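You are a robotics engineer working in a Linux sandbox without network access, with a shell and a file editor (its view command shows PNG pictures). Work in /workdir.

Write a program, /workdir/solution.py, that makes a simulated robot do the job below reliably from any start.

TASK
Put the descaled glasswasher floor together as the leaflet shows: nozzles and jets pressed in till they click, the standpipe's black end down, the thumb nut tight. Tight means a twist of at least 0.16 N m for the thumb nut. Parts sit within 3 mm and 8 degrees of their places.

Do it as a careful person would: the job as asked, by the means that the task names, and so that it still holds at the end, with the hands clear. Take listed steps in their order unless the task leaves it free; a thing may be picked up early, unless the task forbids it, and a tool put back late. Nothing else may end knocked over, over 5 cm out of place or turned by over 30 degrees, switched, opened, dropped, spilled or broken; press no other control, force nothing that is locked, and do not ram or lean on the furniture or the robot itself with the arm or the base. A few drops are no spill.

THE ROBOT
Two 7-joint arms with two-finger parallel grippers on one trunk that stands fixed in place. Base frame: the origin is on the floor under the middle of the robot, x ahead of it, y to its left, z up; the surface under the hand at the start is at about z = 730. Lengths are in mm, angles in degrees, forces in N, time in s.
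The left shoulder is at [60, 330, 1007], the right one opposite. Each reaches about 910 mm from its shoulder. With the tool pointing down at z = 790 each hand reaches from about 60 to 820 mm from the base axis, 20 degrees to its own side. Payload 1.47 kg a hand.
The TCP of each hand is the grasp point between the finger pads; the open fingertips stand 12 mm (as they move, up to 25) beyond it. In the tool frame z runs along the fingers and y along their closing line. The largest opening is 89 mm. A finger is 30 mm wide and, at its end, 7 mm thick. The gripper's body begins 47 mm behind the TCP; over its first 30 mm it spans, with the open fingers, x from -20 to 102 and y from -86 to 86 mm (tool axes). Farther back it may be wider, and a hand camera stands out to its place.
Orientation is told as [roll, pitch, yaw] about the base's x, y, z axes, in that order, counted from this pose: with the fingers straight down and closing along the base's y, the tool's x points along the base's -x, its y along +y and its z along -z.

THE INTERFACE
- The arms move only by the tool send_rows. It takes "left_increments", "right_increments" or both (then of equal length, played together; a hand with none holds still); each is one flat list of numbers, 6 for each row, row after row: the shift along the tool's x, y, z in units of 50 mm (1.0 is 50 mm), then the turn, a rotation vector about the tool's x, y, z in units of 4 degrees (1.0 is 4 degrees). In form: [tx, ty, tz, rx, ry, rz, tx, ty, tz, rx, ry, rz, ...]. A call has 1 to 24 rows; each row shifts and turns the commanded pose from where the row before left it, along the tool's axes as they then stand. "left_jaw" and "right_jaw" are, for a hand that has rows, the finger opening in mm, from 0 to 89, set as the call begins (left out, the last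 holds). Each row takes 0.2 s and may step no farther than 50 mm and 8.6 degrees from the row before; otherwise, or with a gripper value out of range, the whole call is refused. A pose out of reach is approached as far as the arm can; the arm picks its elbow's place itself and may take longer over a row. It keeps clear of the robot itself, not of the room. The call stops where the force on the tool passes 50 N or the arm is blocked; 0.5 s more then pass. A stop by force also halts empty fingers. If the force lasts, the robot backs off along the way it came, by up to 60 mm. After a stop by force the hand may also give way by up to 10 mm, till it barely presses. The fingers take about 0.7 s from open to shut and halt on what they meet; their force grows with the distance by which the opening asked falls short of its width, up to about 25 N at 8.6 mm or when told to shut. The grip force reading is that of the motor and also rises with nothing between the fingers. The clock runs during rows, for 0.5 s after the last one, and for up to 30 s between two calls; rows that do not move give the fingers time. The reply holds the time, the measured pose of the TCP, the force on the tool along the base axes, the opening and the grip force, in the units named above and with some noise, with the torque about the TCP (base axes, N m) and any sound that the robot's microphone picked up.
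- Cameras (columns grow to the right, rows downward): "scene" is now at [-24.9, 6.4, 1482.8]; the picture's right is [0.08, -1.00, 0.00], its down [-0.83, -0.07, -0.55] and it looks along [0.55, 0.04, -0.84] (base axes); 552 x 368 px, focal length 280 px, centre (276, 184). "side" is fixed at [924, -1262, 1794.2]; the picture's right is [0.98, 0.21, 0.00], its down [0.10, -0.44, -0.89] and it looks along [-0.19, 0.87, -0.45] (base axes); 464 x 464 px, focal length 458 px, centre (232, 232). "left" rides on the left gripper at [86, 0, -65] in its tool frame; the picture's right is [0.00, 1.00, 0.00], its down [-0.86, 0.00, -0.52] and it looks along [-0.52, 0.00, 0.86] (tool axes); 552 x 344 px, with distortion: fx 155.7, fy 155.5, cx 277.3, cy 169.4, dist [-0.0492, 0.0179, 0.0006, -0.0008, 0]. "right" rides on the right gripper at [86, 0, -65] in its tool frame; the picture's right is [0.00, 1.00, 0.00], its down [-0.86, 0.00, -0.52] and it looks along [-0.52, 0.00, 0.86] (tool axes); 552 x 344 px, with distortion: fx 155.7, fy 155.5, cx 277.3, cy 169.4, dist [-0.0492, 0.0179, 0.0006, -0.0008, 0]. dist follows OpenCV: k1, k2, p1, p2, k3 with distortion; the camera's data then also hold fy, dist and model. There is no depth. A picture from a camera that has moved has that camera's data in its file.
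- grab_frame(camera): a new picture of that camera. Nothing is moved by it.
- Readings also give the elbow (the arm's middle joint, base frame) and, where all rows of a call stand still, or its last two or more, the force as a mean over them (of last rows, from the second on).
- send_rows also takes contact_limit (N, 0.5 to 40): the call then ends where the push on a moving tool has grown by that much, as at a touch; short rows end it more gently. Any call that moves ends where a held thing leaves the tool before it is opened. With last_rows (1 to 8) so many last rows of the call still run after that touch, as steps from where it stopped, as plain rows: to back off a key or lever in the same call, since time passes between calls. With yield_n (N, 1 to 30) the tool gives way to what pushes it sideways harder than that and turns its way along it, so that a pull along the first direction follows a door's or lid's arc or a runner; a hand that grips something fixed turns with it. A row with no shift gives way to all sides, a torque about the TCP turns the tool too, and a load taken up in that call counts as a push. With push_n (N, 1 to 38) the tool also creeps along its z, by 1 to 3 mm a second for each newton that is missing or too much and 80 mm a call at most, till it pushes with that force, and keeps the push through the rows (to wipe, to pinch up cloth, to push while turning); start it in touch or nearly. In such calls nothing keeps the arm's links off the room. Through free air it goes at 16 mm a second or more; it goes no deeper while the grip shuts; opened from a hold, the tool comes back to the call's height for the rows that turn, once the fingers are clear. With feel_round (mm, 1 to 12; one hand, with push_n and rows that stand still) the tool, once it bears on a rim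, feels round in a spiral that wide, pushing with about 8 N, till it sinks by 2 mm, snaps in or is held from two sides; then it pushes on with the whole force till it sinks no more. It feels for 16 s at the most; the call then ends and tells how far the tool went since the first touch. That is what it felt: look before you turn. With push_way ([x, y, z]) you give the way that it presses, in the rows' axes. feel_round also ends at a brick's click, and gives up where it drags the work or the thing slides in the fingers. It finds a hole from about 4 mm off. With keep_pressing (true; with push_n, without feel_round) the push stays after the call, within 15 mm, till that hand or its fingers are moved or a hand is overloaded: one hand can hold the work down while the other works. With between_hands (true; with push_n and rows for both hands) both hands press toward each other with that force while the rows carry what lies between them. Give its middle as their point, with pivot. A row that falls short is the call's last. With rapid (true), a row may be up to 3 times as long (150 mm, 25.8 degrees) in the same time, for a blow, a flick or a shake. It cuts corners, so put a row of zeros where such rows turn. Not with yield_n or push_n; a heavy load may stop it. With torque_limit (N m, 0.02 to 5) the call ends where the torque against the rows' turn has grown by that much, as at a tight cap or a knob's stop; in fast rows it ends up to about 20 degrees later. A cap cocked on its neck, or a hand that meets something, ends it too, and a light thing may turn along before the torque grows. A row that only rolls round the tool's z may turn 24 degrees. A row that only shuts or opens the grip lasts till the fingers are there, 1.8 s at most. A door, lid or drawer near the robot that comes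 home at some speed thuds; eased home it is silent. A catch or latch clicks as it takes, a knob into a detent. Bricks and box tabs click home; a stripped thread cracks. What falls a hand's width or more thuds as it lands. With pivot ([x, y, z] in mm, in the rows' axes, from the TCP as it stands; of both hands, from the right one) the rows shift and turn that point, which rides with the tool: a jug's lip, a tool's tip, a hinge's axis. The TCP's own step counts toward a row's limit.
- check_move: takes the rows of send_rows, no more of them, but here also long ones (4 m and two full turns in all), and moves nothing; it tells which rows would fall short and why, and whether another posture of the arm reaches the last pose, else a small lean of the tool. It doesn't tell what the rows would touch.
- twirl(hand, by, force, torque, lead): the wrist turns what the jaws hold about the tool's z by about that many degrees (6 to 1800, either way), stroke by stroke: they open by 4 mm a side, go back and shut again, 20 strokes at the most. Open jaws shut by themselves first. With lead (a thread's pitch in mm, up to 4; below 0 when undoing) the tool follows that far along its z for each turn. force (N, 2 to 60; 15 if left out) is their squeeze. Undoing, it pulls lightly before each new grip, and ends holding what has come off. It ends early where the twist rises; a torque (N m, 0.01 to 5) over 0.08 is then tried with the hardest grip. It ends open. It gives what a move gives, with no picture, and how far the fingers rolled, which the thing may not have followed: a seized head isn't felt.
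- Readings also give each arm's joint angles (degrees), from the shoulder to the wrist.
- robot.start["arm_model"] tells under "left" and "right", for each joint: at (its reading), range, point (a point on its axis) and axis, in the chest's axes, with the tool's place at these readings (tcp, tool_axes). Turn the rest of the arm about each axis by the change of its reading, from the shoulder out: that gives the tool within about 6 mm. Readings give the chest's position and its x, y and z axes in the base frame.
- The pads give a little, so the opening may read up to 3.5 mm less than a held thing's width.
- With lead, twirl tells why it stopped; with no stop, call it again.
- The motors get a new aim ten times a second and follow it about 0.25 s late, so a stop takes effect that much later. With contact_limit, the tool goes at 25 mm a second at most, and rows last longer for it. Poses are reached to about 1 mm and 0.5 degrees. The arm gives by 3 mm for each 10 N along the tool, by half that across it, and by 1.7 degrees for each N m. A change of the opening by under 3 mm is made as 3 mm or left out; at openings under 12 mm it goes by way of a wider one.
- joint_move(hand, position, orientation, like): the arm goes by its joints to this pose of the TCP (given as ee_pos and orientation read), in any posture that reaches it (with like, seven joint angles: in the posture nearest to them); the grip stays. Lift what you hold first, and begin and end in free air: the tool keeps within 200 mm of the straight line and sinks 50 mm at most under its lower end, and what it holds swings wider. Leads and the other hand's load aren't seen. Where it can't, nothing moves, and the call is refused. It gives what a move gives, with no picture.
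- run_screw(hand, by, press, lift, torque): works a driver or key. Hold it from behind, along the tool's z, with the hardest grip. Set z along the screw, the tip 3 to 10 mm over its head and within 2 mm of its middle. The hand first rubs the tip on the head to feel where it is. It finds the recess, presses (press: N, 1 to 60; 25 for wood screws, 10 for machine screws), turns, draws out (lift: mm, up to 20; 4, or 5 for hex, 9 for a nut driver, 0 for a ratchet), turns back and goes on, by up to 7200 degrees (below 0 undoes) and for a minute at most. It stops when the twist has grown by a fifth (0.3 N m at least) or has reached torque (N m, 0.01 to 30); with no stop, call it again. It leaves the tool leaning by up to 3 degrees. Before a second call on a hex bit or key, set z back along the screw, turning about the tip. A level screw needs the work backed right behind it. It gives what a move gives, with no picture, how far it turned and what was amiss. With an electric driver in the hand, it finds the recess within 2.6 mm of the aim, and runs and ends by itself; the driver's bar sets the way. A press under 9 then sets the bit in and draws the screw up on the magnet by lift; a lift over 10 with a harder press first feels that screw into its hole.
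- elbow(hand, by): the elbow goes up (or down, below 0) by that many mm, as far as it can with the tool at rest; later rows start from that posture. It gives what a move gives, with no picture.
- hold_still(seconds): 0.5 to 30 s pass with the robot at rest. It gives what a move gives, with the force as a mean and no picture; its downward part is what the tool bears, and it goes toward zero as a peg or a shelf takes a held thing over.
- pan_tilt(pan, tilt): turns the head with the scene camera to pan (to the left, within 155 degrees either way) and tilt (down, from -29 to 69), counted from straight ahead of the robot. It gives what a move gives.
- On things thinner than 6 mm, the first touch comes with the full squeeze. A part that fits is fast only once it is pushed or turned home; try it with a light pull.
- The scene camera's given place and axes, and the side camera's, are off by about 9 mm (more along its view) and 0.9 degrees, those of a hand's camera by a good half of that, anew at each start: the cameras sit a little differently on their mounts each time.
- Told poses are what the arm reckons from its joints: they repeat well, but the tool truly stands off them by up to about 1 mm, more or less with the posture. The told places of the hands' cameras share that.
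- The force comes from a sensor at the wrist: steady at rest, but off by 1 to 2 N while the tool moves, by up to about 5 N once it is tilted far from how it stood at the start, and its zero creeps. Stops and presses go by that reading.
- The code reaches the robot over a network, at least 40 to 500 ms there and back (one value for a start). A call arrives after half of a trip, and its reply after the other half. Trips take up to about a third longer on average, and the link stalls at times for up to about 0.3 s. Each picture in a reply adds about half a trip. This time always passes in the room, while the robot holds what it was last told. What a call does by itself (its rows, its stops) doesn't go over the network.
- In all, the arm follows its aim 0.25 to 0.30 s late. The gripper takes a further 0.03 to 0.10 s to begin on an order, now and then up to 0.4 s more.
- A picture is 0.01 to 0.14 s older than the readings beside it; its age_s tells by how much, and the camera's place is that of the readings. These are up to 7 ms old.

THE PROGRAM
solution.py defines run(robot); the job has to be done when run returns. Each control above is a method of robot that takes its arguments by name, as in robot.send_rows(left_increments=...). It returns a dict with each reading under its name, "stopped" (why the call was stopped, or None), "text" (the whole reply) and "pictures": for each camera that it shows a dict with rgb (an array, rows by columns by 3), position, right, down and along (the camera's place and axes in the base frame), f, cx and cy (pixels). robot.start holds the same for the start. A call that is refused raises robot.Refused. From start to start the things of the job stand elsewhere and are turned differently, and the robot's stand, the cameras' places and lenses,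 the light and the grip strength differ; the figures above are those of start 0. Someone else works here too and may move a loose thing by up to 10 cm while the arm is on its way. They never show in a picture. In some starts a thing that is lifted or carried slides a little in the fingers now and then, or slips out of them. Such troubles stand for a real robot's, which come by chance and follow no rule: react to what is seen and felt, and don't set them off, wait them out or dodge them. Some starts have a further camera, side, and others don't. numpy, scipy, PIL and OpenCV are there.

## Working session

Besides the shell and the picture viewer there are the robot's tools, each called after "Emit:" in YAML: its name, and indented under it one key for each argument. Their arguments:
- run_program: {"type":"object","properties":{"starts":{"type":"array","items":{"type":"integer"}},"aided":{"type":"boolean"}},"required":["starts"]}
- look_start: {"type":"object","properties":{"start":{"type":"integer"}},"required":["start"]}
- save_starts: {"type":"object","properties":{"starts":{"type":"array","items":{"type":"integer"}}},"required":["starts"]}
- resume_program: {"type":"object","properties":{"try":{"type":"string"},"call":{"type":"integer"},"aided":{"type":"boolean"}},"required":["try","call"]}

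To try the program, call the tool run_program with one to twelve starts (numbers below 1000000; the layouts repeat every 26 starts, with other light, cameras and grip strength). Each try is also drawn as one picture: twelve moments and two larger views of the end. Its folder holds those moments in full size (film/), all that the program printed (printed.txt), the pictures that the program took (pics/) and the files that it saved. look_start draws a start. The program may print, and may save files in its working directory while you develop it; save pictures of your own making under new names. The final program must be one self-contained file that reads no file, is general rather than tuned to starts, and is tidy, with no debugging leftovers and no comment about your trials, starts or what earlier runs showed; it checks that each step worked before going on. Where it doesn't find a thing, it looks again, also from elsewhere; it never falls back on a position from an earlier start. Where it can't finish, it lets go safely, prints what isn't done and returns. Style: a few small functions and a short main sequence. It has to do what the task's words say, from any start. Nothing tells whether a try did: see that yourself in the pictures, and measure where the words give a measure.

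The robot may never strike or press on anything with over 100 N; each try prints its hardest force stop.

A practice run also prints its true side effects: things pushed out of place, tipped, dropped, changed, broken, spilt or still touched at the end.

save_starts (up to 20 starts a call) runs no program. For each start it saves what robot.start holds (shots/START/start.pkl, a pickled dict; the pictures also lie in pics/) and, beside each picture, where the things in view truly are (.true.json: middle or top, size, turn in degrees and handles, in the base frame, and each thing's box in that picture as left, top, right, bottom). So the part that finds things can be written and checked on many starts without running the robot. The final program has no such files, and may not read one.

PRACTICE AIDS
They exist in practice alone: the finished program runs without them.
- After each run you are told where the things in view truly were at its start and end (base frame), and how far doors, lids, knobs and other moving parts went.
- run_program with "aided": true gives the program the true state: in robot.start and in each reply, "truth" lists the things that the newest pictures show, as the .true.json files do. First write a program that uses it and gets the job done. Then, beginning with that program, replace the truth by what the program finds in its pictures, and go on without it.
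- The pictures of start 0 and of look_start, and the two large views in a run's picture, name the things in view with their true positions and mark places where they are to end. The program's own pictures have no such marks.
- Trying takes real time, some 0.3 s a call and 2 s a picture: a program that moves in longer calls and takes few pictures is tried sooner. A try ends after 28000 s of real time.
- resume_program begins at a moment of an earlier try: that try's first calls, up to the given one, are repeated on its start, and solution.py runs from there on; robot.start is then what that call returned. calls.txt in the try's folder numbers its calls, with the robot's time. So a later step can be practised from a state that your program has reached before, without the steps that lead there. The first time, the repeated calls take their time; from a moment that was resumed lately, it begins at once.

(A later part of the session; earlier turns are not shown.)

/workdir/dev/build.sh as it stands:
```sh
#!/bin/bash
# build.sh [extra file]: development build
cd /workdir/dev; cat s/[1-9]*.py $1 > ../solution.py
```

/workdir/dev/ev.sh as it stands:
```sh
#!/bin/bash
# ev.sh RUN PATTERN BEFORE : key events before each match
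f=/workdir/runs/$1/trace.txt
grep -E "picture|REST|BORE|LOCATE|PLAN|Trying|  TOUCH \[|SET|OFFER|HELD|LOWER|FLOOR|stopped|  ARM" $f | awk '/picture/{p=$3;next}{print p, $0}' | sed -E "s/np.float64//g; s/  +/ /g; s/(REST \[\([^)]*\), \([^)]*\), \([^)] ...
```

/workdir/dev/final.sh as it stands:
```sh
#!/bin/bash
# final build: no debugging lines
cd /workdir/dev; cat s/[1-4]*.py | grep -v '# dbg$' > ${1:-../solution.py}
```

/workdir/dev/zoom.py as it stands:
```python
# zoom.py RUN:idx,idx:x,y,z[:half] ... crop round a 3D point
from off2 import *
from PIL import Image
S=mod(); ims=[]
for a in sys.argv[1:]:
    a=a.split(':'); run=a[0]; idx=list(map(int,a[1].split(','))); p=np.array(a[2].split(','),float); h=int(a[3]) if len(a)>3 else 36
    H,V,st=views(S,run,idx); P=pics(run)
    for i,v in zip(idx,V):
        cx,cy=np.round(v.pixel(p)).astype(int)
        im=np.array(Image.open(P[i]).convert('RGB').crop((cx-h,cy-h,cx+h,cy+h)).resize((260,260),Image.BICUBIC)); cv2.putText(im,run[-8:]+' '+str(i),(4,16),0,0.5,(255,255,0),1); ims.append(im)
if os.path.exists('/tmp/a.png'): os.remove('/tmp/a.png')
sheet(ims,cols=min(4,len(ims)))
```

```bash
cd /workdir/dev; for s in 88 91 92 98; do echo == $s;  grep -B4 "Trying again: the fingers missed" /workdir/runs/043_start$s/trace.txt | grep ' w ' | sed -E 's/ J \[[^]]*\] ez [0-9]+//' | cut -c1-150; grep -A40 "Trying again: the fingers missed" /workdir/runs/043_start$s/trace.txt | grep -E "STOCK|RACK" | cut -c1-220; done; ./ev.sh 043_start88 "SET" 8 | head -30;  python3 zoom.py 043_start88:67,68,77,78,89,90:567,260,740:40
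```

```text
== 88
  . l 800.3 [566.91 255.75 790.2 ] h90 [40.  0.] F [ 0.6 -0.3 -0.8] w 33.5 
  . l 802.8 [566.61 255.55 760.1 ] h90 [40. -0.] F [1.1 0.2 0.2] w 34.0 
  . l 804.2 [566.41 255.25 760.2 ] h90 [40.  0.] F [ 0.9 -0.1  0.4] w 19.5 
  . l 806.0 [566.41 255.35 760.2 ] h90 [40.  0.] F [ 0.8 -0.5 -0.8] w 28.8 
  . l 892.1 [567.11 268.65 785.9 ] h-90 [0. 0.] F [ 0.1 -0.2 -0.3] w 33.5 
  . l 894.2 [567.01 268.85 756.4 ] h-90 [0. 0.] F [ 0.2  0.1 -0.2] w 33.5 
  . l 895.7 [566.91 268.75 756.4 ] h-90 [0. 0.] F [ 0.2  0.  -0.3] w 19.5 
  . l 897.2 [566.91 268.75 756.4 ] h-90 [0. 0.] F [ 0.1  0.3 -0.1] w 29.2 
  . l 992.9 [569.31 261.15 789.6 ] h90 [15.  0.] F [ 0.9  0.  -0.6] w 34.0 
  . l 995.2 [569.01 261.15 759.5 ] h90 [15.  0.] F [ 0.2  0.1 -0.3] w 34.0 
  . l 996.7 [568.91 261.15 759.4 ] h90 [15.  0.] F [ 0.2  0.  -0.3] w 20.0 
  . l 998.3 [568.91 261.15 759.4 ] h90 [15.  0.] F [ 0.1  0.1 -0.4] w 29.5 
RACK [612. 334.   0.] 0.59
STOCK 9 of 9 arm(576,230) 0.73/0.25 nut(686,-448) 0.78/0.18 spacer(436,-214) 0.66/0.11 washer(740,-286) 0.63/0.00 jet(466,294) 0.55/0.00 jet(640,432) 0.53/0.00 jet(466,166) 0.53/0.00 jet(778,252) 0.40/0.00 nozzle(568,260
== 91
  . r 251.5 [ 506.24 -497.78  797.5 ] h-15 [ 0. -0.] F [-0.6 -0.5  0.4] w 29.9 
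  . r 253.5 [ 505.94 -497.58  767.1 ] h-15 [0. 0.] F [-0.4  0.   0.6] w 29.9 
  . r 254.8 [ 505.94 -497.58  767.2 ] h-15 [0. 0.] F [-0.4 -0.1  0.4] w 0.0 
  . r 256.3 [ 505.94 -497.58  767.2 ] h-15 [0. 0.] F [-0.3 -0.2  0.5] w 24.1 
RACK [610. 234.   0.] 0.74
STOCK 16 of 16 arm(584,56) 0.63/0.27 arm(616,132) 0.63/0.25 bush(756,-374) 0.75/0.00 nozzle(476,208) 0.63/0.00 nozzle(432,198) 0.61/0.00 spacer(582,-446) 0.61/0.14 washer(600,-364) 0.60/0.00 nozzle(462,294) 0.56/0.00 nut
== 92
  . r 781.9 [ 702.2  -329.61  789.6 ] h0 [  0. -10.] F [-0.4 -0.4 -0.4] w 42.5 
  . r 783.9 [ 702.3  -329.41  759.7 ] h0 [  0. -10.] F [-0.4 -0.2  0.1] w 42.5 
  . r 785.6 [ 702.3  -329.41  759.8 ] h0 [  0. -10.] F [-0.2 -0.3  0.3] w 0.0 
  . r 787.2 [ 702.3  -329.41  759.9 ] h0 [  0. -10.] F [-0.3 -0.1  0.4] w 36.1 
RACK [460. 434.   0.] 0.5
STOCK 8 of 8 arm(416,278) 0.72/0.21 nut(306,-148) 0.81/0.19 washer(530,-234) 0.78/0.17 spacer(646,-346) 0.62/0.14 jet(712,264) 0.39/0.11 jet(618,382) 0.36/0.11 jet(288,414) 0.35/0.11 jet(674,496) 0.25/0.11
== 98
  . l 809.6 [715.85 345.56 786.5 ] h90 [0. 0.] F [ 0.6 -0.3 -1. ] w 22.3 
  . l 811.7 [714.65 345.76 755.9 ] h90 [0. 0.] F [ 0.8 -0.7 -0.6] w 22.3 
  . l 813.0 [715.85 345.46 756.4 ] h90 [0. 0.] F [ 0.8 -0.6 -0.6] w 13.6 
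  . l 814.3 [715.85 345.46 756.4 ] h90 [0. 0.] F [ 0.8 -0.6 -0.7] w 23.6 
RACK [560. 286.   0.] 0.58
STOCK 5 of 5 jet(524,384) 0.63/0.00 jet(412,396) 0.62/0.00 nut(642,-340) 0.55/0.22 washer(644,-604) 0.52/0.00 jet(714,326) 0.29/0.00
90 Trying again: the fingers missed the nozzle
96 REFLOOR [-0.25 -0.01 -0.13] [0. 0.64 0.55 0. 0.78 0.8 ]
103 REST [23. 23. 23. 28. 6. 5. 21. 30. 28. 23.]
103 LOCATE nozzle 90 [566.87 259.41 126.09] [0.92] 730.0
103 PLANS [(88.4), (36.2), (47.2)]
103 PLAN nozzle 90 left lean 45 h 126 gap 16 19.8 None
104 REST [67. 69. 73. 77. 38. 38. 39. 79. 77. 77.]
104 LOCATE nozzle 90 [567.43 260.09 128.18] [0.86] 730.0
104 SET DOWN 560.0 170.0 60
--
121 HELD jet [-0.16 -0.13] [0.78]
121 ARM [653.87 -41.48 300.01 -0.14] [0.97
122 REST [17. 19. 3. 3. 40. 29. 25. 24. 29. 41.]
122 LOCATE jet 90 [637.92 431.27 20.29] [0.77] 730.0
122 PLANS [(inf), (14.9), (inf)]
122 PLAN jet 90 left lean 0 h 20 gap 16 0.0 None
123 REST [23. 21. 7. 7. 57. 42. 37. 36. 54. 47.]
123 LOCATE jet 90 [637.46 430.76 19.76] [0.88] 730.0
123 SET DOWN 640.0 450.0 90
--
128 HELD jet [0.34 0.2 ] [0.87]
128 ARM [654.27 -41.93 302.3 0.12] [0.89
129 REST [16. 18. 22. 21. 22. 46. 2. 2. 2. 47.]
129 LOCATE jet 90 [777.63 253.35 216.31] [0.8] 730.0
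129 PLANS [(inf), (14.6), (inf)]
129 PLAN jet 90 left lean 15 h 216 gap 16 0.4 None
130 REST [30. 34. 39. 39. 39. 94. 4. 4. 4. 92.]
130 LOCATE jet 90 [777.67 253.43 214.65] [0.84] 730.0
130 SET DOWN 720.0 250.0 180
--
```

View /tmp/a.png

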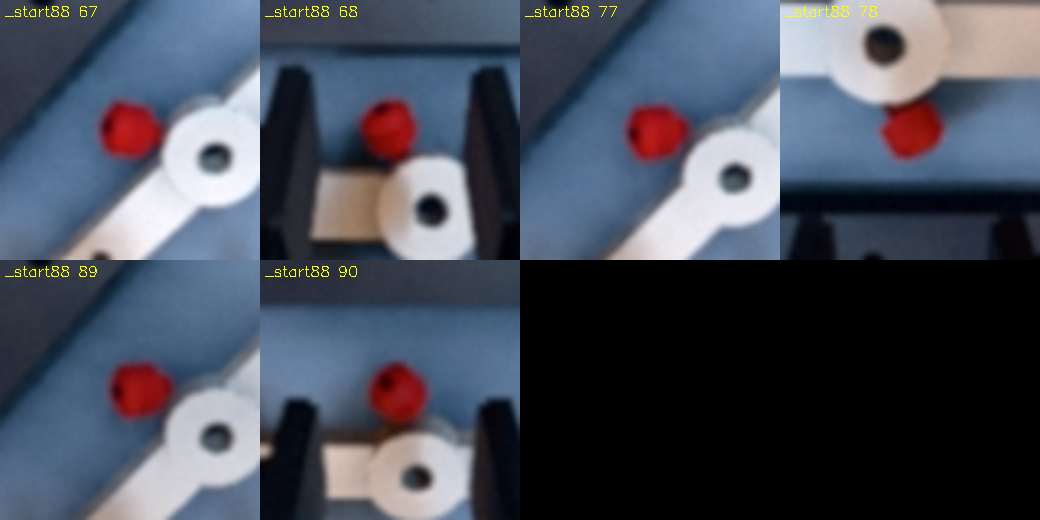

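```bash
cd /workdir/dev; ./build.sh; ./final.sh /tmp/final.py; python3 lint.py /tmp/final.py
```

```text
undefined set()
uncalled run
globals unused set()
attrs unused set()
1346 lines; longest [129, 129, 128, 128, 128, 128, 128, 128] 0
```

Emit:
run_program:
  starts: [101,102,103,104,105,106,107,108,109,110,111,112]

```text
start 101: the program ran to its end; ended at 1534 s after 851 calls; force stops 0; side effects: none; picture: runs/046_start101/film.png
truly, at the start (base frame, mm): glasswasher floor middle [659.0, -38.0, 799.0], turned -89.0 degrees; filter cup middle [590.0, -267.0, 750.0], turned 12.0 degrees; strainer lid middle [731.0, -332.0, 741.0], turned -98.0 degrees; filter cup middle [518.0, -379.0, 750.0], turned 49.0 degrees; strainer lid middle [631.0, -541.0, 741.0], turned -27.0 degrees; standpipe middle [485.0, -505.0, 759.0], turned -103.0 degrees; bearing bush middle [714.0, -232.0, 737.0], turned -154.0 degrees; wash arm middle [579.0, 163.0, 739.0], turned 4.0 degrees; spacer middle [714.0, -490.0, 737.0], turned 121.0 degrees; rinse arm middle [615.0, 233.0, 738.0], turned 0.0 degrees; thrust washer middle [626.0, -342.0, 734.0], turned -170.0 degrees; wash nozzle middle [463.0, -30.0, 740.0], turned -52.0 degrees; wash nozzle middle [858.0, 386.0, 740.0], turned -18.0 degrees; wash nozzle middle [647.0, 274.0, 740.0], turned -81.0 degrees; wash nozzle middle [783.0, 331.0, 740.0], turned -41.0 degrees; rinse jet middle [451.0, 253.0, 737.0], turned 169.0 degrees
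truly, at the end (base frame, mm): glasswasher floor middle [659.0, -38.0, 799.0], turned -89.0 degrees; filter cup middle [573.0, 61.0, 757.0], turned 28.0 degrees; strainer lid middle [575.0, -139.0, 781.0], turned -83.0 degrees; filter cup middle [576.0, -140.0, 757.0], turned 64.0 degrees; strainer lid middle [573.0, 61.0, 781.0], turned 18.0 degrees; standpipe middle [746.0, -127.0, 766.0], turned -59.0 degrees; bearing bush middle [659.0, -38.0, 792.0], turned 165.0 degrees; wash arm middle [659.0, -38.0, 809.0], turned -89.0 degrees; spacer middle [659.0, -38.0, 825.0], turned 167.0 degrees; rinse arm middle [659.0, -39.0, 840.0], turned -1.0 degrees; thrust washer middle [660.0, -38.0, 853.0], turned -154.0 degrees; wash nozzle middle [662.0, -153.0, 816.0], turned -80.0 degrees; wash nozzle middle [661.0, -98.0, 816.0], turned -16.0 degrees; wash nozzle middle [658.0, 22.0, 816.0], turned 9.0 degrees; wash nozzle middle [657.0, 77.0, 816.0], turned -40.0 degrees; rinse jet middle [714.0, -40.0, 847.0], turned -166.0 degrees
Trying again: the filter cup is not where it was

start 102: the program ran to its end; ended at 1429 s after 888 calls; force stops 0; side effects: none; picture: runs/046_start102/film.png
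truly, at the start (base frame, mm): glasswasher floor middle [615.0, 45.0, 799.0], turned -91.0 degrees; filter cup middle [509.0, -350.0, 750.0], turned 85.0 degrees; strainer lid middle [595.0, -406.0, 741.0], turned 133.0 degrees; filter cup middle [488.0, -263.0, 750.0], turned -177.0 degrees; strainer lid middle [726.0, -424.0, 741.0], turned 99.0 degrees; standpipe middle [548.0, -282.0, 759.0], turned 87.0 degrees; bearing bush middle [700.0, -172.0, 737.0], turned -89.0 degrees; wash arm middle [623.0, 252.0, 739.0], turned -6.0 degrees; spacer middle [799.0, -287.0, 737.0], turned 9.0 degrees; rinse arm middle [636.0, 339.0, 738.0], turned 3.0 degrees; thrust washer middle [437.0, -111.0, 734.0], turned -151.0 degrees; wash nozzle middle [516.0, 517.0, 740.0], turned 178.0 degrees; wash nozzle middle [444.0, 292.0, 740.0], turned 138.0 degrees; wash nozzle middle [813.0, 446.0, 740.0], turned -137.0 degrees; wash nozzle middle [641.0, 562.0, 740.0], turned 159.0 degrees; rinse jet middle [446.0, 409.0, 737.0], turned 121.0 degrees
truly, at the end (base frame, mm): glasswasher floor middle [615.0, 45.0, 799.0], turned -91.0 degrees; filter cup middle [528.0, -52.0, 757.0], turned 114.0 degrees; strainer lid middle [532.0, 147.0, 781.0], turned -167.0 degrees; filter cup middle [532.0, 147.0, 757.0], turned -149.0 degrees; strainer lid middle [528.0, -52.0, 781.0], turned 144.0 degrees; standpipe middle [698.0, -47.0, 766.0], turned 117.0 degrees; wash arm middle [615.0, 45.0, 809.0], turned -90.0 degrees; rinse arm middle [615.0, 45.0, 840.0], turned -3.0 degrees; thrust washer middle [615.0, 45.0, 853.0], turned 177.0 degrees; wash nozzle middle [615.0, 105.0, 816.0], turned 133.0 degrees; wash nozzle middle [615.0, 160.0, 816.0], turned 137.0 degrees; wash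 nozzle middle [615.0, -15.0, 816.0], turned -149.0 degrees; wash nozzle middle [615.0, -70.0, 816.0], turned 160.0 degrees; rinse jet middle [670.0, 42.0, 847.0], turned -172.0 degrees; rinse jet middle [727.0, 40.0, 847.0], turned -178.0 degrees; rinse jet middle [503.0, 50.0, 847.0], turned 176.0 degrees

start 103: the program ran to its end; ended at 1445 s after 813 calls; force stops 0; side effects: none; picture: runs/046_start103/film.png
truly, at the start (base frame, mm): glasswasher floor middle [564.0, -84.0, 799.0], turned 94.0 degrees; filter cup middle [483.0, -337.0, 750.0], turned -96.0 degrees; strainer lid middle [613.0, -332.0, 741.0], turned 138.0 degrees; filter cup middle [481.0, -544.0, 750.0], turned -33.0 degrees; strainer lid middle [594.0, -504.0, 741.0], turned -154.0 degrees; standpipe middle [520.0, -461.0, 759.0], turned 146.0 degrees; bearing bush middle [785.0, -195.0, 737.0], turned 165.0 degrees; wash arm middle [563.0, 146.0, 739.0], turned -5.0 degrees; spacer middle [697.0, -308.0, 737.0], turned -178.0 degrees; rinse arm middle [754.0, 237.0, 738.0], turned -172.0 degrees; thrust washer middle [450.0, -452.0, 734.0], turned -24.0 degrees; wash nozzle middle [441.0, 313.0, 740.0], turned -65.0 degrees; wash nozzle middle [677.0, 475.0, 740.0], turned 61.0 degrees; wash nozzle middle [623.0, 419.0, 740.0], turned 91.0 degrees; rinse jet middle [468.0, 411.0, 737.0], turned 168.0 degrees; rinse jet middle [524.0, 233.0, 737.0], turned 125.0 degrees
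truly, at the end (base frame, mm): glasswasher floor middle [564.0, -84.0, 799.0], turned 94.0 degrees; filter cup middle [655.0, -178.0, 757.0], turned -81.0 degrees; strainer lid middle [654.0, -179.0, 781.0], turned 153.0 degrees; filter cup middle [642.0, 21.0, 757.0], turned 26.0 degrees; strainer lid middle [641.0, 21.0, 781.0], turned -109.0 degrees; standpipe middle [474.0, 1.0, 766.0], turned -154.0 degrees; bearing bush middle [564.0, -83.0, 792.0], turned -164.0 degrees; wash arm middle [564.0, -83.0, 809.0], turned -87.0 degrees; spacer middle [564.0, -83.0, 825.0], turned -148.0 degrees; rinse arm middle [564.0, -84.0, 840.0], turned -177.0 degrees; thrust washer middle [565.0, -84.0, 853.0], turned -9.0 degrees; wash nozzle middle [561.0, -23.0, 816.0], turned -65.0 degrees; wash nozzle middle [567.0, -143.0, 816.0], turned 66.0 degrees; wash nozzle middle [570.0, -198.0, 816.0], turned 138.0 degrees; rinse jet middle [676.0, -79.0, 847.0], turned 156.0 degrees; rinse jet middle [452.0, -90.0, 847.0], turned -150.0 degrees

start 104: the program ran to its end; ended at 1927 s after 1018 calls; force stops 0; side effects: none; picture: runs/046_start104/film.png
truly, at the start (base frame, mm): glasswasher floor middle [465.0, 50.0, 799.0], turned -90.0 degrees; filter cup middle [341.0, -155.0, 750.0], turned -20.0 degrees; strainer lid middle [313.0, -319.0, 741.0], turned 163.0 degrees; filter cup middle [644.0, -157.0, 750.0], turned -60.0 degrees; strainer lid middle [592.0, -375.0, 741.0], turned 153.0 degrees; standpipe middle [507.0, -170.0, 759.0], turned 11.0 degrees; bearing bush middle [663.0, -34.0, 737.0], turned 78.0 degrees; wash arm middle [472.0, 266.0, 739.0], turned -3.0 degrees; spacer middle [399.0, -237.0, 737.0], turned 19.0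 degrees; rinse arm middle [482.0, 343.0, 738.0], turned 1.0 degrees; thrust washer middle [622.0, -298.0, 734.0], turned -62.0 degrees; wash nozzle middle [440.0, 533.0, 740.0], turned 162.0 degrees; wash nozzle middle [619.0, 470.0, 740.0], turned 173.0 degrees; wash nozzle middle [310.0, 503.0, 740.0], turned -26.0 degrees; wash nozzle middle [597.0, 524.0, 740.0], turned -41.0 degrees; rinse jet middle [314.0, 362.0, 737.0], turned -102.0 degrees
truly, at the end (base frame, mm): glasswasher floor middle [424.0, 83.0, 799.0], turned -90.0 degrees; filter cup middle [338.0, 183.0, 757.0], turned 11.0 degrees; strainer lid middle [339.0, 183.0, 781.0], turned -137.0 degrees; filter cup middle [339.0, -17.0, 757.0], turned -30.0 degrees; strainer lid middle [339.0, -17.0, 781.0], turned -162.0 degrees; standpipe middle [509.0, -7.0, 766.0], turned 26.0 degrees; bearing bush middle [424.0, 82.0, 792.0], turned 61.0 degrees; wash arm middle [424.0, 83.0, 809.0], turned -91.0 degrees; spacer middle [424.0, 83.0, 825.0], turned 83.0 degrees; rinse arm middle [424.0, 83.0, 840.0], turned 0.0 degrees; thrust washer middle [424.0, 83.0, 853.0], turned -17.0 degrees; wash nozzle middle [423.0, -32.0, 816.0], turned 112.0 degrees; wash nozzle middle [425.0, 143.0, 816.0], turned -103.0 degrees; wash nozzle middle [424.0, 23.0, 816.0], turned -56.0 degrees; rinse jet middle [369.0, 83.0, 847.0], turned 174.0 degrees; rinse jet middle [312.0, 83.0, 847.0], turned 177.0 degrees
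Trying again: the fingers met something at the wash arm
Trying again: the fingers met something at the wash arm
Trying again: the fingers met something at the wash arm
Trying again: the fingers met something at the wash arm

start 105: the program ran to its end; ended at 1615 s after 805 calls; force stops 0; side effects: none; picture: runs/046_start105/film.png
truly, at the start (base frame, mm): glasswasher floor middle [615.0, 50.0, 799.0], turned -90.0 degrees; filter cup middle [512.0, -177.0, 750.0], turned 142.0 degrees; strainer lid middle [747.0, -227.0, 741.0], turned 22.0 degrees; filter cup middle [601.0, -165.0, 750.0], turned 7.0 degrees; strainer lid middle [638.0, -349.0, 741.0], turned 43.0 degrees; standpipe middle [675.0, -452.0, 759.0], turned 82.0 degrees; bearing bush middle [432.0, -98.0, 737.0], turned -155.0 degrees; wash arm middle [576.0, 264.0, 739.0], turned -2.0 degrees; spacer middle [774.0, -134.0, 737.0], turned 13.0 degrees; rinse arm middle [615.0, 333.0, 738.0], turned 0.0 degrees; thrust washer middle [763.0, -425.0, 734.0], turned 155.0 degrees; wash nozzle middle [857.0, 411.0, 740.0], turned -116.0 degrees; wash nozzle middle [488.0, 517.0, 740.0], turned 75.0 degrees; wash nozzle middle [744.0, 542.0, 740.0], turned 85.0 degrees; wash nozzle middle [766.0, 452.0, 740.0], turned 18.0 degrees; rinse jet middle [533.0, 499.0, 737.0], turned 126.0 degrees
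truly, at the end (base frame, mm): glasswasher floor middle [615.0, 50.0, 799.0], turned -90.0 degrees; filter cup middle [530.0, 151.0, 757.0], turned 173.0 degrees; strainer lid middle [530.0, 151.0, 781.0], turned 52.0 degrees; filter cup middle [530.0, -49.0, 757.0], turned 21.0 degrees; strainer lid middle [529.0, -50.0, 781.0], turned 73.0 degrees; standpipe middle [700.0, -40.0, 766.0], turned 128.0 degrees; wash arm middle [615.0, 50.0, 809.0], turned -89.0 degrees; rinse arm middle [615.0, 50.0, 840.0], turned -1.0 degrees; wash nozzle middle [617.0, -10.0, 816.0], turned -114.0 degrees; wash nozzle middle [614.0, 110.0, 816.0], turned 62.0 degrees; wash nozzle middle [613.0, 165.0, 816.0], turned 70.0 degrees; wash nozzle middle [618.0, -65.0, 816.0], turned 6.0 degrees; rinse jet middle [560.0, 51.0, 847.0], turned -172.0 degrees; rinse jet middle [727.0, 48.0, 847.0], turned -177.0 degrees; rinse jet middle [503.0, 52.0, 847.0], turned 173.0 degrees; rinse jet middle [670.0, 49.0, 847.0], turned -140.0 degrees
Trying again: the fingers met something at the jet

start 106: the program ran to its end; ended at 1426 s after 825 calls; force stops 0; side effects: none; picture: runs/046_start106/film.png
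truly, at the start (base frame, mm): glasswasher floor middle [658.0, -9.0, 799.0], turned -88.0 degrees; filter cup middle [711.0, -441.0, 750.0], turned -69.0 degrees; strainer lid middle [594.0, -459.0, 741.0], turned 148.0 degrees; filter cup middle [568.0, -237.0, 750.0], turned -72.0 degrees; strainer lid middle [461.0, -260.0, 741.0], turned -17.0 degrees; standpipe middle [559.0, -314.0, 759.0], turned -46.0 degrees; bearing bush middle [667.0, -214.0, 737.0], turned 113.0 degrees; wash arm middle [626.0, 205.0, 739.0], turned -1.0 degrees; spacer middle [830.0, -349.0, 737.0], turned 104.0 degrees; rinse arm middle [578.0, 268.0, 738.0], turned 2.0 degrees; thrust washer middle [736.0, -327.0, 734.0], turned -2.0 degrees; wash nozzle middle [670.0, 553.0, 740.0], turned 103.0 degrees; wash nozzle middle [593.0, 494.0, 740.0], turned 118.0 degrees; wash nozzle middle [790.0, 294.0, 740.0], turned 171.0 degrees; wash nozzle middle [639.0, 481.0, 740.0], turned 140.0 degrees; rinse jet middle [464.0, 361.0, 737.0], turned -98.0 degrees
truly, at the end (base frame, mm): glasswasher floor middle [658.0, -9.0, 799.0], turned -88.0 degrees; filter cup middle [577.0, -112.0, 757.0], turned -23.0 degrees; strainer lid middle [569.0, 88.0, 781.0], turned -152.0 degrees; filter cup middle [570.0, 88.0, 757.0], turned -42.0 degrees; strainer lid middle [578.0, -111.0, 781.0], turned -2.0 degrees; standpipe middle [747.0, -94.0, 766.0], turned -34.0 degrees; bearing bush middle [659.0, -9.0, 792.0], turned 124.0 degrees; wash arm middle [659.0, -8.0, 809.0], turned -87.0 degrees; rinse arm middle [658.0, -8.0, 840.0], turned 1.0 degrees; thrust washer middle [658.0, -8.0, 853.0], turned 28.0 degrees; wash nozzle middle [662.0, -68.0, 816.0], turned 79.0 degrees; wash nozzle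 middle [655.0, 52.0, 816.0], turned 104.0 degrees; wash nozzle middle [666.0, -123.0, 816.0], turned 146.0 degrees; wash nozzle middle [652.0, 107.0, 816.0], turned 128.0 degrees; rinse jet middle [770.0, -7.0, 847.0], turned 176.0 degrees; rinse jet middle [603.0, -9.0, 847.0], turned 174.0 degrees
Trying again: the standpipe is not where it was

start 107: the program ran to its end; ended at 1278 s after 754 calls; force stops 0; side effects: none; picture: runs/046_start107/film.png
truly, at the start (base frame, mm): glasswasher floor middle [515.0, 79.0, 799.0], turned 0.0 degrees; filter cup middle [494.0, -257.0, 750.0], turned -118.0 degrees; strainer lid middle [577.0, -371.0, 741.0], turned 176.0 degrees; filter cup middle [487.0, -357.0, 750.0], turned 11.0 degrees; strainer lid middle [503.0, -151.0, 741.0], turned -75.0 degrees; standpipe middle [421.0, -348.0, 759.0], turned 87.0 degrees; bearing bush middle [605.0, -198.0, 737.0], turned -9.0 degrees; wash arm middle [739.0, 150.0, 739.0], turned -84.0 degrees; spacer middle [429.0, -166.0, 737.0], turned 108.0 degrees; rinse arm middle [527.0, 295.0, 738.0], turned 0.0 degrees; thrust washer middle [491.0, -424.0, 734.0], turned 162.0 degrees; wash nozzle middle [472.0, 354.0, 740.0], turned -123.0 degrees; wash nozzle middle [623.0, 365.0, 740.0], turned 92.0 degrees; wash nozzle middle [760.0, 458.0, 740.0], turned 28.0 degrees; wash nozzle middle [727.0, 528.0, 740.0], turned 34.0 degrees; rinse jet middle [572.0, 540.0, 737.0], turned 46.0 degrees
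truly, at the end (base frame, mm): glasswasher floor middle [515.0, 79.0, 799.0], turned 0.0 degrees; filter cup middle [415.0, -6.0, 757.0], turned -89.0 degrees; strainer lid middle [615.0, -6.0, 781.0], turned -154.0 degrees; filter cup middle [615.0, -6.0, 757.0], turned 42.0 degrees; strainer lid middle [415.0, -7.0, 781.0], turned -45.0 degrees; standpipe middle [605.0, 164.0, 766.0], turned 57.0 degrees; bearing bush middle [514.0, 79.0, 792.0], turned 26.0 degrees; wash arm middle [515.0, 80.0, 809.0], turned 0.0 degrees; rinse arm middle [514.0, 79.0, 840.0], turned -88.0 degrees; thrust washer middle [515.0, 79.0, 853.0], turned -108.0 degrees; wash nozzle middle [454.0, 80.0, 816.0], turned -48.0 degrees; wash nozzle middle [575.0, 79.0, 816.0], turned -116.0 degrees; wash nozzle middle [630.0, 79.0, 816.0], turned 105.0 degrees; wash nozzle middle [399.0, 80.0, 816.0], turned 108.0 degrees; rinse jet middle [510.0, 191.0, 847.0], turned 101.0 degrees; rinse jet middle [512.0, 134.0, 847.0], turned 89.0 degrees

start 108: the program ran to its end; ended at 1333 s after 786 calls; force stops 0; side effects: none; picture: runs/046_start108/film.png
truly, at the start (base frame, mm): glasswasher floor middle [550.0, -41.0, 799.0], turned -89.0 degrees; filter cup middle [623.0, -343.0, 750.0], turned 109.0 degrees; strainer lid middle [726.0, -505.0, 741.0], turned 150.0 degrees; filter cup middle [569.0, -260.0, 750.0], turned 9.0 degrees; strainer lid middle [519.0, -521.0, 741.0], turned -102.0 degrees; standpipe middle [791.0, -425.0, 759.0], turned 8.0 degrees; bearing bush middle [441.0, -266.0, 737.0], turned 180.0 degrees; wash arm middle [536.0, 159.0, 739.0], turned 1.0 degrees; spacer middle [471.0, -422.0, 737.0], turned 119.0 degrees; rinse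 arm middle [565.0, 233.0, 738.0], turned 0.0 degrees; thrust washer middle [588.0, -414.0, 734.0], turned 11.0 degrees; wash nozzle middle [401.0, 275.0, 740.0], turned -114.0 degrees; wash nozzle middle [366.0, 54.0, 740.0], turned -33.0 degrees; rinse jet middle [527.0, 435.0, 737.0], turned -121.0 degrees; rinse jet middle [410.0, 369.0, 737.0], turned -33.0 degrees; thumb nut middle [434.0, -533.0, 738.0], turned 0.0 degrees
truly, at the end (base frame, mm): glasswasher floor middle [578.0, -52.0, 799.0], turned -89.0 degrees; filter cup middle [491.0, 46.0, 757.0], turned 156.0 degrees; strainer lid middle [494.0, -153.0, 781.0], turned -180.0 degrees; filter cup middle [494.0, -153.0, 757.0], turned -2.0 degrees; strainer lid middle [491.0, 46.0, 781.0], turned -35.0 degrees; standpipe middle [664.0, -140.0, 766.0], turned 40.0 degrees; bearing bush middle [577.0, -52.0, 792.0], turned -179.0 degrees; wash arm middle [577.0, -52.0, 809.0], turned -91.0 degrees; spacer middle [578.0, -52.0, 825.0], turned -176.0 degrees; rinse arm middle [578.0, -52.0, 840.0], turned -1.0 degrees; thrust washer middle [578.0, -52.0, 853.0], turned 41.0 degrees; wash nozzle middle [576.0, -112.0, 816.0], turned -98.0 degrees; wash nozzle middle [576.0, -167.0, 816.0], turned -70.0 degrees; wash nozzle middle [578.0, 9.0, 816.0], turned -48.0 degrees; rinse jet middle [633.0, -53.0, 847.0], turned -151.0 degrees; rinse jet middle [690.0, -54.0, 847.0], turned 175.0 degrees

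start 109: the program ran to its end; ended at 1291 s after 751 calls; force stops 0; side effects: none; picture: runs/046_start109/film.png
truly, at the start (base frame, mm): glasswasher floor middle [638.0, 44.0, 799.0], turned -90.0 degrees; filter cup middle [732.0, -188.0, 750.0], turned -73.0 degrees; strainer lid middle [650.0, -337.0, 741.0], turned 165.0 degrees; filter cup middle [482.0, -294.0, 750.0], turned -86.0 degrees; strainer lid middle [849.0, -233.0, 741.0], turned -170.0 degrees; standpipe middle [555.0, -198.0, 759.0], turned 13.0 degrees; bearing bush middle [616.0, -222.0, 737.0], turned -143.0 degrees; wash arm middle [609.0, 265.0, 739.0], turned -4.0 degrees; spacer middle [713.0, -369.0, 737.0], turned -71.0 degrees; rinse arm middle [633.0, 349.0, 738.0], turned -2.0 degrees; thrust washer middle [462.0, -161.0, 734.0], turned -51.0 degrees; wash nozzle middle [448.0, 524.0, 740.0], turned 121.0 degrees; wash nozzle middle [458.0, 371.0, 740.0], turned 170.0 degrees; wash nozzle middle [539.0, 551.0, 740.0], turned 40.0 degrees; wash nozzle middle [786.0, 570.0, 740.0], turned 30.0 degrees; rinse jet middle [454.0, 434.0, 737.0], turned 155.0 degrees
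truly, at the end (base frame, mm): glasswasher floor middle [638.0, 44.0, 799.0], turned -90.0 degrees; filter cup middle [554.0, 145.0, 757.0], turned -43.0 degrees; strainer lid middle [553.0, -55.0, 781.0], turned -165.0 degrees; filter cup middle [553.0, -55.0, 757.0], turned -54.0 degrees; strainer lid middle [554.0, 145.0, 781.0], turned -155.0 degrees; standpipe middle [723.0, -47.0, 766.0], turned 18.0 degrees; bearing bush middle [638.0, 44.0, 792.0], turned -136.0 degrees; wash arm middle [638.0, 44.0, 809.0], turned -88.0 degrees; spacer middle [638.0, 44.0, 825.0], turned -34.0 degrees; rinse arm middle [638.0, 43.0, 840.0], turned -2.0 degrees; thrust washer middle [638.0, 44.0, 853.0], turned -22.0 degrees; wash nozzle middle [635.0, 159.0, 816.0], turned 92.0 degrees; wash nozzle middle [637.0, 104.0, 816.0], turned 169.0 degrees; wash nozzle middle [642.0, -71.0, 816.0], turned 13.0 degrees; wash nozzle middle [640.0, -16.0, 817.0], turned 16.0 degrees; rinse jet middle [526.0, 47.0, 847.0], turned -171.0 degrees

start 110: the program ran to its end; ended at 1372 s after 786 calls; force stops 0; side effects: none; picture: runs/046_start110/film.png
truly, at the start (base frame, mm): glasswasher floor middle [503.0, 5.0, 799.0], turned 3.0 degrees; filter cup middle [492.0, -470.0, 750.0], turned 176.0 degrees; strainer lid middle [440.0, -342.0, 741.0], turned 145.0 degrees; filter cup middle [649.0, -256.0, 750.0], turned 133.0 degrees; strainer lid middle [729.0, -385.0, 741.0], turned -150.0 degrees; standpipe middle [453.0, -234.0, 759.0], turned 59.0 degrees; bearing bush middle [375.0, -245.0, 737.0], turned -156.0 degrees; wash arm middle [544.0, 206.0, 739.0], turned 6.0 degrees; spacer middle [666.0, -185.0, 737.0], turned -177.0 degrees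; rinse arm middle [509.0, 278.0, 738.0], turned 0.0 degrees; thrust washer middle [356.0, -364.0, 734.0], turned -50.0 degrees; wash nozzle middle [452.0, 470.0, 740.0], turned 66.0 degrees; wash nozzle middle [721.0, 458.0, 740.0], turned 179.0 degrees; wash nozzle middle [499.0, 322.0, 740.0], turned -82.0 degrees; wash nozzle middle [502.0, 502.0, 740.0], turned 101.0 degrees; rinse jet middle [328.0, 412.0, 737.0], turned -153.0 degrees
truly, at the end (base frame, mm): glasswasher floor middle [503.0, 5.0, 799.0], turned 3.0 degrees; filter cup middle [606.0, -75.0, 757.0], turned -136.0 degrees; strainer lid middle [606.0, -75.0, 781.0], turned 175.0 degrees; filter cup middle [407.0, -84.0, 757.0], turned 163.0 degrees; strainer lid middle [407.0, -84.0, 781.0], turned -120.0 degrees; standpipe middle [589.0, 94.0, 766.0], turned 97.0 degrees; bearing bush middle [503.0, 5.0, 792.0], turned -120.0 degrees; wash arm middle [503.0, 5.0, 809.0], turned 3.0 degrees; spacer middle [503.0, 5.0, 825.0], turned -166.0 degrees; rinse arm middle [503.0, 4.0, 840.0], turned -87.0 degrees; thrust washer middle [503.0, 5.0, 853.0], turned -50.0 degrees; wash nozzle middle [443.0, 2.0, 816.0], turned 129.0 degrees; wash nozzle middle [388.0, 0.0, 816.0], turned -104.0 degrees; wash nozzle middle [563.0, 8.0, 816.0], turned 85.0 degrees; wash nozzle middle [618.0, 10.0, 816.0], turned 178.0 degrees; rinse jet middle [506.0, -51.0, 847.0], turned 104.0 degrees
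Trying again: the standpipe is not where it was

start 111: the program ran to its end; ended at 1376 s after 806 calls; force stops 0; side effects: none; picture: runs/046_start111/film.png
truly, at the start (base frame, mm): glasswasher floor middle [694.0, -11.0, 799.0], turned -175.0 degrees; filter cup middle [613.0, -255.0, 750.0], turned -177.0 degrees; strainer lid middle [461.0, -444.0, 741.0], turned -5.0 degrees; filter cup middle [805.0, -217.0, 750.0], turned 45.0 degrees; strainer lid middle [600.0, -380.0, 741.0], turned 167.0 degrees; standpipe middle [548.0, -278.0, 759.0], turned -154.0 degrees; bearing bush middle [864.0, -440.0, 737.0], turned -70.0 degrees; wash arm middle [642.0, 209.0, 739.0], turned -5.0 degrees; spacer middle [707.0, -245.0, 737.0], turned 0.0 degrees; rinse arm middle [601.0, 292.0, 738.0], turned 3.0 degrees; thrust washer middle [523.0, -204.0, 734.0], turned 169.0 degrees; wash nozzle middle [669.0, 475.0, 740.0], turned -151.0 degrees; wash nozzle middle [790.0, 384.0, 740.0], turned 86.0 degrees; wash nozzle middle [498.0, 502.0, 740.0], turned 3.0 degrees; wash nozzle middle [593.0, 534.0, 740.0], turned -74.0 degrees; rinse jet middle [444.0, 360.0, 737.0], turned 149.0 degrees
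truly, at the end (base frame, mm): glasswasher floor middle [693.0, -10.0, 799.0], turned -175.0 degrees; filter cup middle [586.0, 66.0, 757.0], turned -165.0 degrees; strainer lid middle [585.0, 66.0, 781.0], turned 40.0 degrees; filter cup middle [785.0, 83.0, 757.0], turned 30.0 degrees; strainer lid middle [785.0, 83.0, 781.0], turned 152.0 degrees; standpipe middle [611.0, -103.0, 766.0], turned -139.0 degrees; bearing bush middle [693.0, -10.0, 792.0], turned 18.0 degrees; wash arm middle [693.0, -11.0, 809.0], turned 4.0 degrees; rinse arm middle [693.0, -10.0, 840.0], turned -84.0 degrees; thrust washer middle [693.0, -10.0, 853.0], turned 155.0 degrees; wash nozzle middle [633.0, -15.0, 816.0], turned -88.0 degrees; wash nozzle middle [578.0, -18.0, 816.0], turned 179.0 degrees; wash nozzle middle [808.0, -4.0, 816.0], turned 8.0 degrees; wash nozzle middle [753.0, -7.0, 816.0], turned 52.0 degrees; rinse jet middle [699.0, -65.0, 847.0], turned 89.0 degrees; rinse jet middle [687.0, 45.0, 847.0], turned 100.0 degrees
Trying again: the jet is not where it was

start 112: the program ran to its end; ended at 1605 s after 985 calls; force stops 0; side effects: none; picture: runs/046_start112/film.png
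truly, at the start (base frame, mm): glasswasher floor middle [666.0, 43.0, 799.0], turned -91.0 degrees; filter cup middle [805.0, -257.0, 750.0], turned -5.0 degrees; strainer lid middle [613.0, -348.0, 741.0], turned -111.0 degrees; filter cup middle [741.0, -416.0, 750.0], turned -163.0 degrees; strainer lid middle [586.0, -169.0, 741.0], turned -71.0 degrees; standpipe middle [856.0, -124.0, 759.0], turned -86.0 degrees; bearing bush middle [605.0, -243.0, 737.0], turned -83.0 degrees; wash arm middle [693.0, 253.0, 739.0], turned -3.0 degrees; spacer middle [522.0, -307.0, 737.0], turned 83.0 degrees; rinse arm middle [649.0, 324.0, 738.0], turned 0.0 degrees; thrust washer middle [704.0, -314.0, 734.0], turned 75.0 degrees; wash nozzle middle [726.0, 546.0, 740.0], turned 146.0 degrees; wash nozzle middle [844.0, 511.0, 740.0], turned -178.0 degrees; wash nozzle middle [621.0, 556.0, 740.0], turned -135.0 degrees; rinse jet middle [516.0, 431.0, 737.0], turned -173.0 degrees; rinse jet middle [487.0, 270.0, 737.0], turned -67.0 degrees
truly, at the end (base frame, mm): glasswasher floor middle [666.0, 43.0, 799.0], turned -91.0 degrees; filter cup middle [583.0, 146.0, 757.0], turned 39.0 degrees; strainer lid middle [578.0, -54.0, 781.0], turned -81.0 degrees; filter cup middle [578.0, -54.0, 757.0], turned -134.0 degrees; strainer lid middle [583.0, 146.0, 781.0], turned -41.0 degrees; standpipe middle [749.0, -48.0, 766.0], turned -101.0 degrees; bearing bush middle [666.0, 44.0, 792.0], turned -78.0 degrees; wash arm middle [666.0, 43.0, 809.0], turned -91.0 degrees; spacer middle [666.0, 43.0, 825.0], turned 144.0 degrees; rinse arm middle [666.0, 43.0, 840.0], turned -3.0 degrees; thrust washer middle [665.0, 44.0, 853.0], turned 105.0 degrees; wash nozzle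 middle [665.0, -17.0, 816.0], turned 115.0 degrees; wash nozzle middle [669.0, 158.0, 816.0], turned 129.0 degrees; wash nozzle middle [664.0, -72.0, 816.0], turned 168.0 degrees; wash nozzle middle [668.0, 103.0, 816.0], turned -153.0 degrees; rinse jet middle [554.0, 49.0, 847.0], turned -160.0 degrees
Trying again: the nozzle does not find its hole
Trying again: the jet is not where it was
```

```bash
cd /workdir/dev; for s in 101 102 103 104 105 106 107 108 109 110 111 112; do f=/workdir/runs/046_start$s/trace.txt; echo $s $(grep -c "^DONE" $f) $(grep COLLAR $f | awk '{print $2}') $(grep "fingers rolled" $f | tail -1 | grep -o -E "twist[^,;']*|torque asked|[0-9.]+ N m" | tr '\n' ' ') $(grep ALIGN $f | tail -2 | awk '{print $NF}'); done; ./ev.sh 046_start104 "Trying" 5 | cut -c1-150; grep -E "^CAL|REFLOOR|STOCK" /workdir/runs/046_start104/trace.txt | cut -c1-110; ./ev.sh 046_start105 Trying 4; ./ev.sh 046_start112 "its hole" 16
```

```text
101 19 0.06 0.06 twist at the wrist rose to the torque asked for -0.4 2.2
102 19 0.08 0.08 twist at the wrist rose to the torque asked for -1.5 1.1
103 19 0.08 0.07 0.01 0.01 twist at the wrist rose to the torque asked for 1.0 1.3
104 19 0.11 0.11 twist at the wrist rose to the torque asked for 0.7 -0.0
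105 19 0.01 0.01 twist at the wrist rose to the torque asked for -1.2 1.0
106 19 0.04 0.04 0.1 0.1 twist at the wrist rose to the torque asked for -0.9 1.9
107 19 0.01 0.01 twist at the wrist rose to the torque asked for 0.3 -1.8
108 19 0.08 0.08 twist at the wrist rose to the torque asked for 1.6 2.0
109 19 0.1 0.1 twist at the wrist rose to the torque asked for -1.9 1.3
110 19 0.02 0.02 twist at the wrist rose to the torque asked for -0.0 -0.3
111 19 0.11 0.11 twist at the wrist rose to the torque asked for 1.4 -1.5
112 19 0.09 0.09 twist at the wrist rose to the torque asked for -0.3 1.8
38 LOCATE wash arm 0 [472.71 265.53 177. ] [0.71] 730.0
38 PLANS [(91.9), (88.8), (94.7)]
38 PLAN wash arm 0 left lean 0 h 177 gap 10 73.9 None
39 LOCATE wash arm 0 [472.66 265.5 176.89] [0.77] 730.0
39 . l 399.5 [444.21 266.6 781.1 ] h-3 [-0. 0.] F [-0.7 -1. 0.8] w 39.9 ["stopped in row 4 (left hand): TOUCH
39 Trying again: the fingers met something at the wash arm
--
46 LOCATE wash arm 0 [472.85 265.58 176.95] [0.74] 730.0
46 PLANS [(91.7), (96.7), (94.7)]
46 PLAN wash arm 0 left lean 0 h 357 gap 10 90.6 ((1.1), 0, (0, 0), 0)
47 LOCATE wash arm 0 [472.86 265.63 176.9 ] [0.74] 730.0
47 . l 471.0 [473.21 266.5 787.4 ] h-3 [-0. -0.] F [0. 0.1 1.4] w 54.0 ["stopped in row 2 (left hand): TOUCH
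47 Trying again: the fingers met something at the wash arm
--
56 LOCATE wash arm 0 [472.89 265.8 177.03] [0.73] 730.0
56 PLANS [(98.9), (96.7), (94.7)]
56 PLAN wash arm 0 right lean 15 h 177 gap 10 78.6 None
57 LOCATE wash arm 0 [472.93 265.41 177.01] [0.77] 730.0
57 . r 567.5 [432.72 268.6 763.2 ] h-3 [ -1. -15.] F [-0.4 1.4 0.6] w 39.9 ["stopped in row 6 (right hand): TOUCH
57 Trying again: the fingers met something at the wash arm
--
68 LOCATE wash arm 0 [473.02 265.88 177. ] [0.75] 730.0
68 PLANS [(98.9), (93.8), (94.8)]
68 PLAN wash arm 0 left lean 0 h 357 gap 10 78.4 None
69 LOCATE wash arm 0 [472.72 265.74 176.92] [0.81] 730.0
69 . l 671.7 [502.11 264.3 781.2 ] h-3 [-0. 0.] F [-0.3 -0.1 0.5] w 39.9 ["stopped in row 4 (left hand): TOUCH
69 Trying again: the fingers met something at the wash arm
CAL [424.67  83.95 270.02   3.98  -1.97  -2.43   0.15  -0.47  -0.4    0.17  -0.59  -0.3    1.87  -0.69  -0.15 
STOCK 19 of 19 arm(482,344) 0.71/0.22 arm(474,266) 0.65/0.24 standpipe(508,-170) 0.86/0.29 bush(664,-34) 0.81/
REFLOOR [ 0.62  0.03 -0.21] [0.   0.84 0.84 0.   0.2  0.72]
STOCK 13 of 13 arm(482,344) 0.68/0.31 arm(474,266) 0.64/0.26 washer(622,-298) 0.72/0.00 nozzle(440,532) 0.68/0
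REFLOOR [ 0.79 -0.13 -0.1 ] [0.   0.76 0.8  0.   0.35 0.66]
STOCK 13 of 13 arm(482,344) 0.69/0.28 arm(474,266) 0.66/0.24 nut(362,-412) 0.74/0.16 washer(622,-298) 0.73/0.0
REFLOOR [ 0.61  0.15 -0.03] [0.   0.75 0.84 0.   0.11 0.71]
STOCK 13 of 13 arm(482,344) 0.69/0.29 arm(474,266) 0.66/0.24 washer(622,-298) 0.80/0.09 nut(362,-412) 0.78/0.1
REFLOOR [ 0.54  0.09 -0.11] [0.   0.71 0.87 0.   0.29 0.73]
STOCK 13 of 13 arm(482,344) 0.70/0.22 arm(474,266) 0.65/0.23 nut(362,-412) 0.73/0.16 washer(622,-298) 0.73/0.0
74 PLAN jet 90 left lean 45 h -46 gap 16 41.6 None
75 REST [ 61. 65. 7. 100. 67. 65. 65. 103. 7. 7.]
75 LOCATE jet 90 [575.6 375.42 309.42] [0.86] 730.0
75 . l 1129.7 [574.25 378.91 762.4 ] h-66 [-41. -19.] F [-0.9 0. 0.9] w 30.0 ["stopped in row 6 (left hand): TOUCH
75 Trying again: the fingers met something at the jet
49 TOUCH [-0.12 0.04 -0.4 ] [0.1 0.8 1.3]
50 HELD nozzle [0.06 0.16] [1.]
50 ARM [666.63 42.65 280.88 0.52] [0.61
51 HELD nozzle [ 0.01 -0.01] [1.]
51 ARM [667.12 41.83 282.69 0.8 ] [0.6
52 HELD nozzle [-0.03 -0.03] [1.]
52 ARM [667.03 41.82 283.03 1.2 ] [0.54
53 HELD nozzle [ 0.02 -0.04] [0.96]
53 ARM [667.07 41.8 284.28 0.64] [0.62
54 HELD nozzle [-0.01 0.07] [0.97]
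54 ARM [666.92 42.01 284.21 0.74] [0.63
55 HELD nozzle [ 0.05 -0.13] [1.]
55 . l 647.9 [661.8 41.11 906.3 ] h12 [ 8. -39.] F [0.3 0.8 1.5] w 17.6 ["stopped in row 6 (left hand): TOUCH
55 TOUCH [ 0.42 -0.25 -0.11] [0.3 0.8 1.5]
56 HELD nozzle [-0.04 0.11] [1.]
56 ARM [666.81 41.85 284.79 0.63] [0.59
56 Trying again: the nozzle does not find its hole
```

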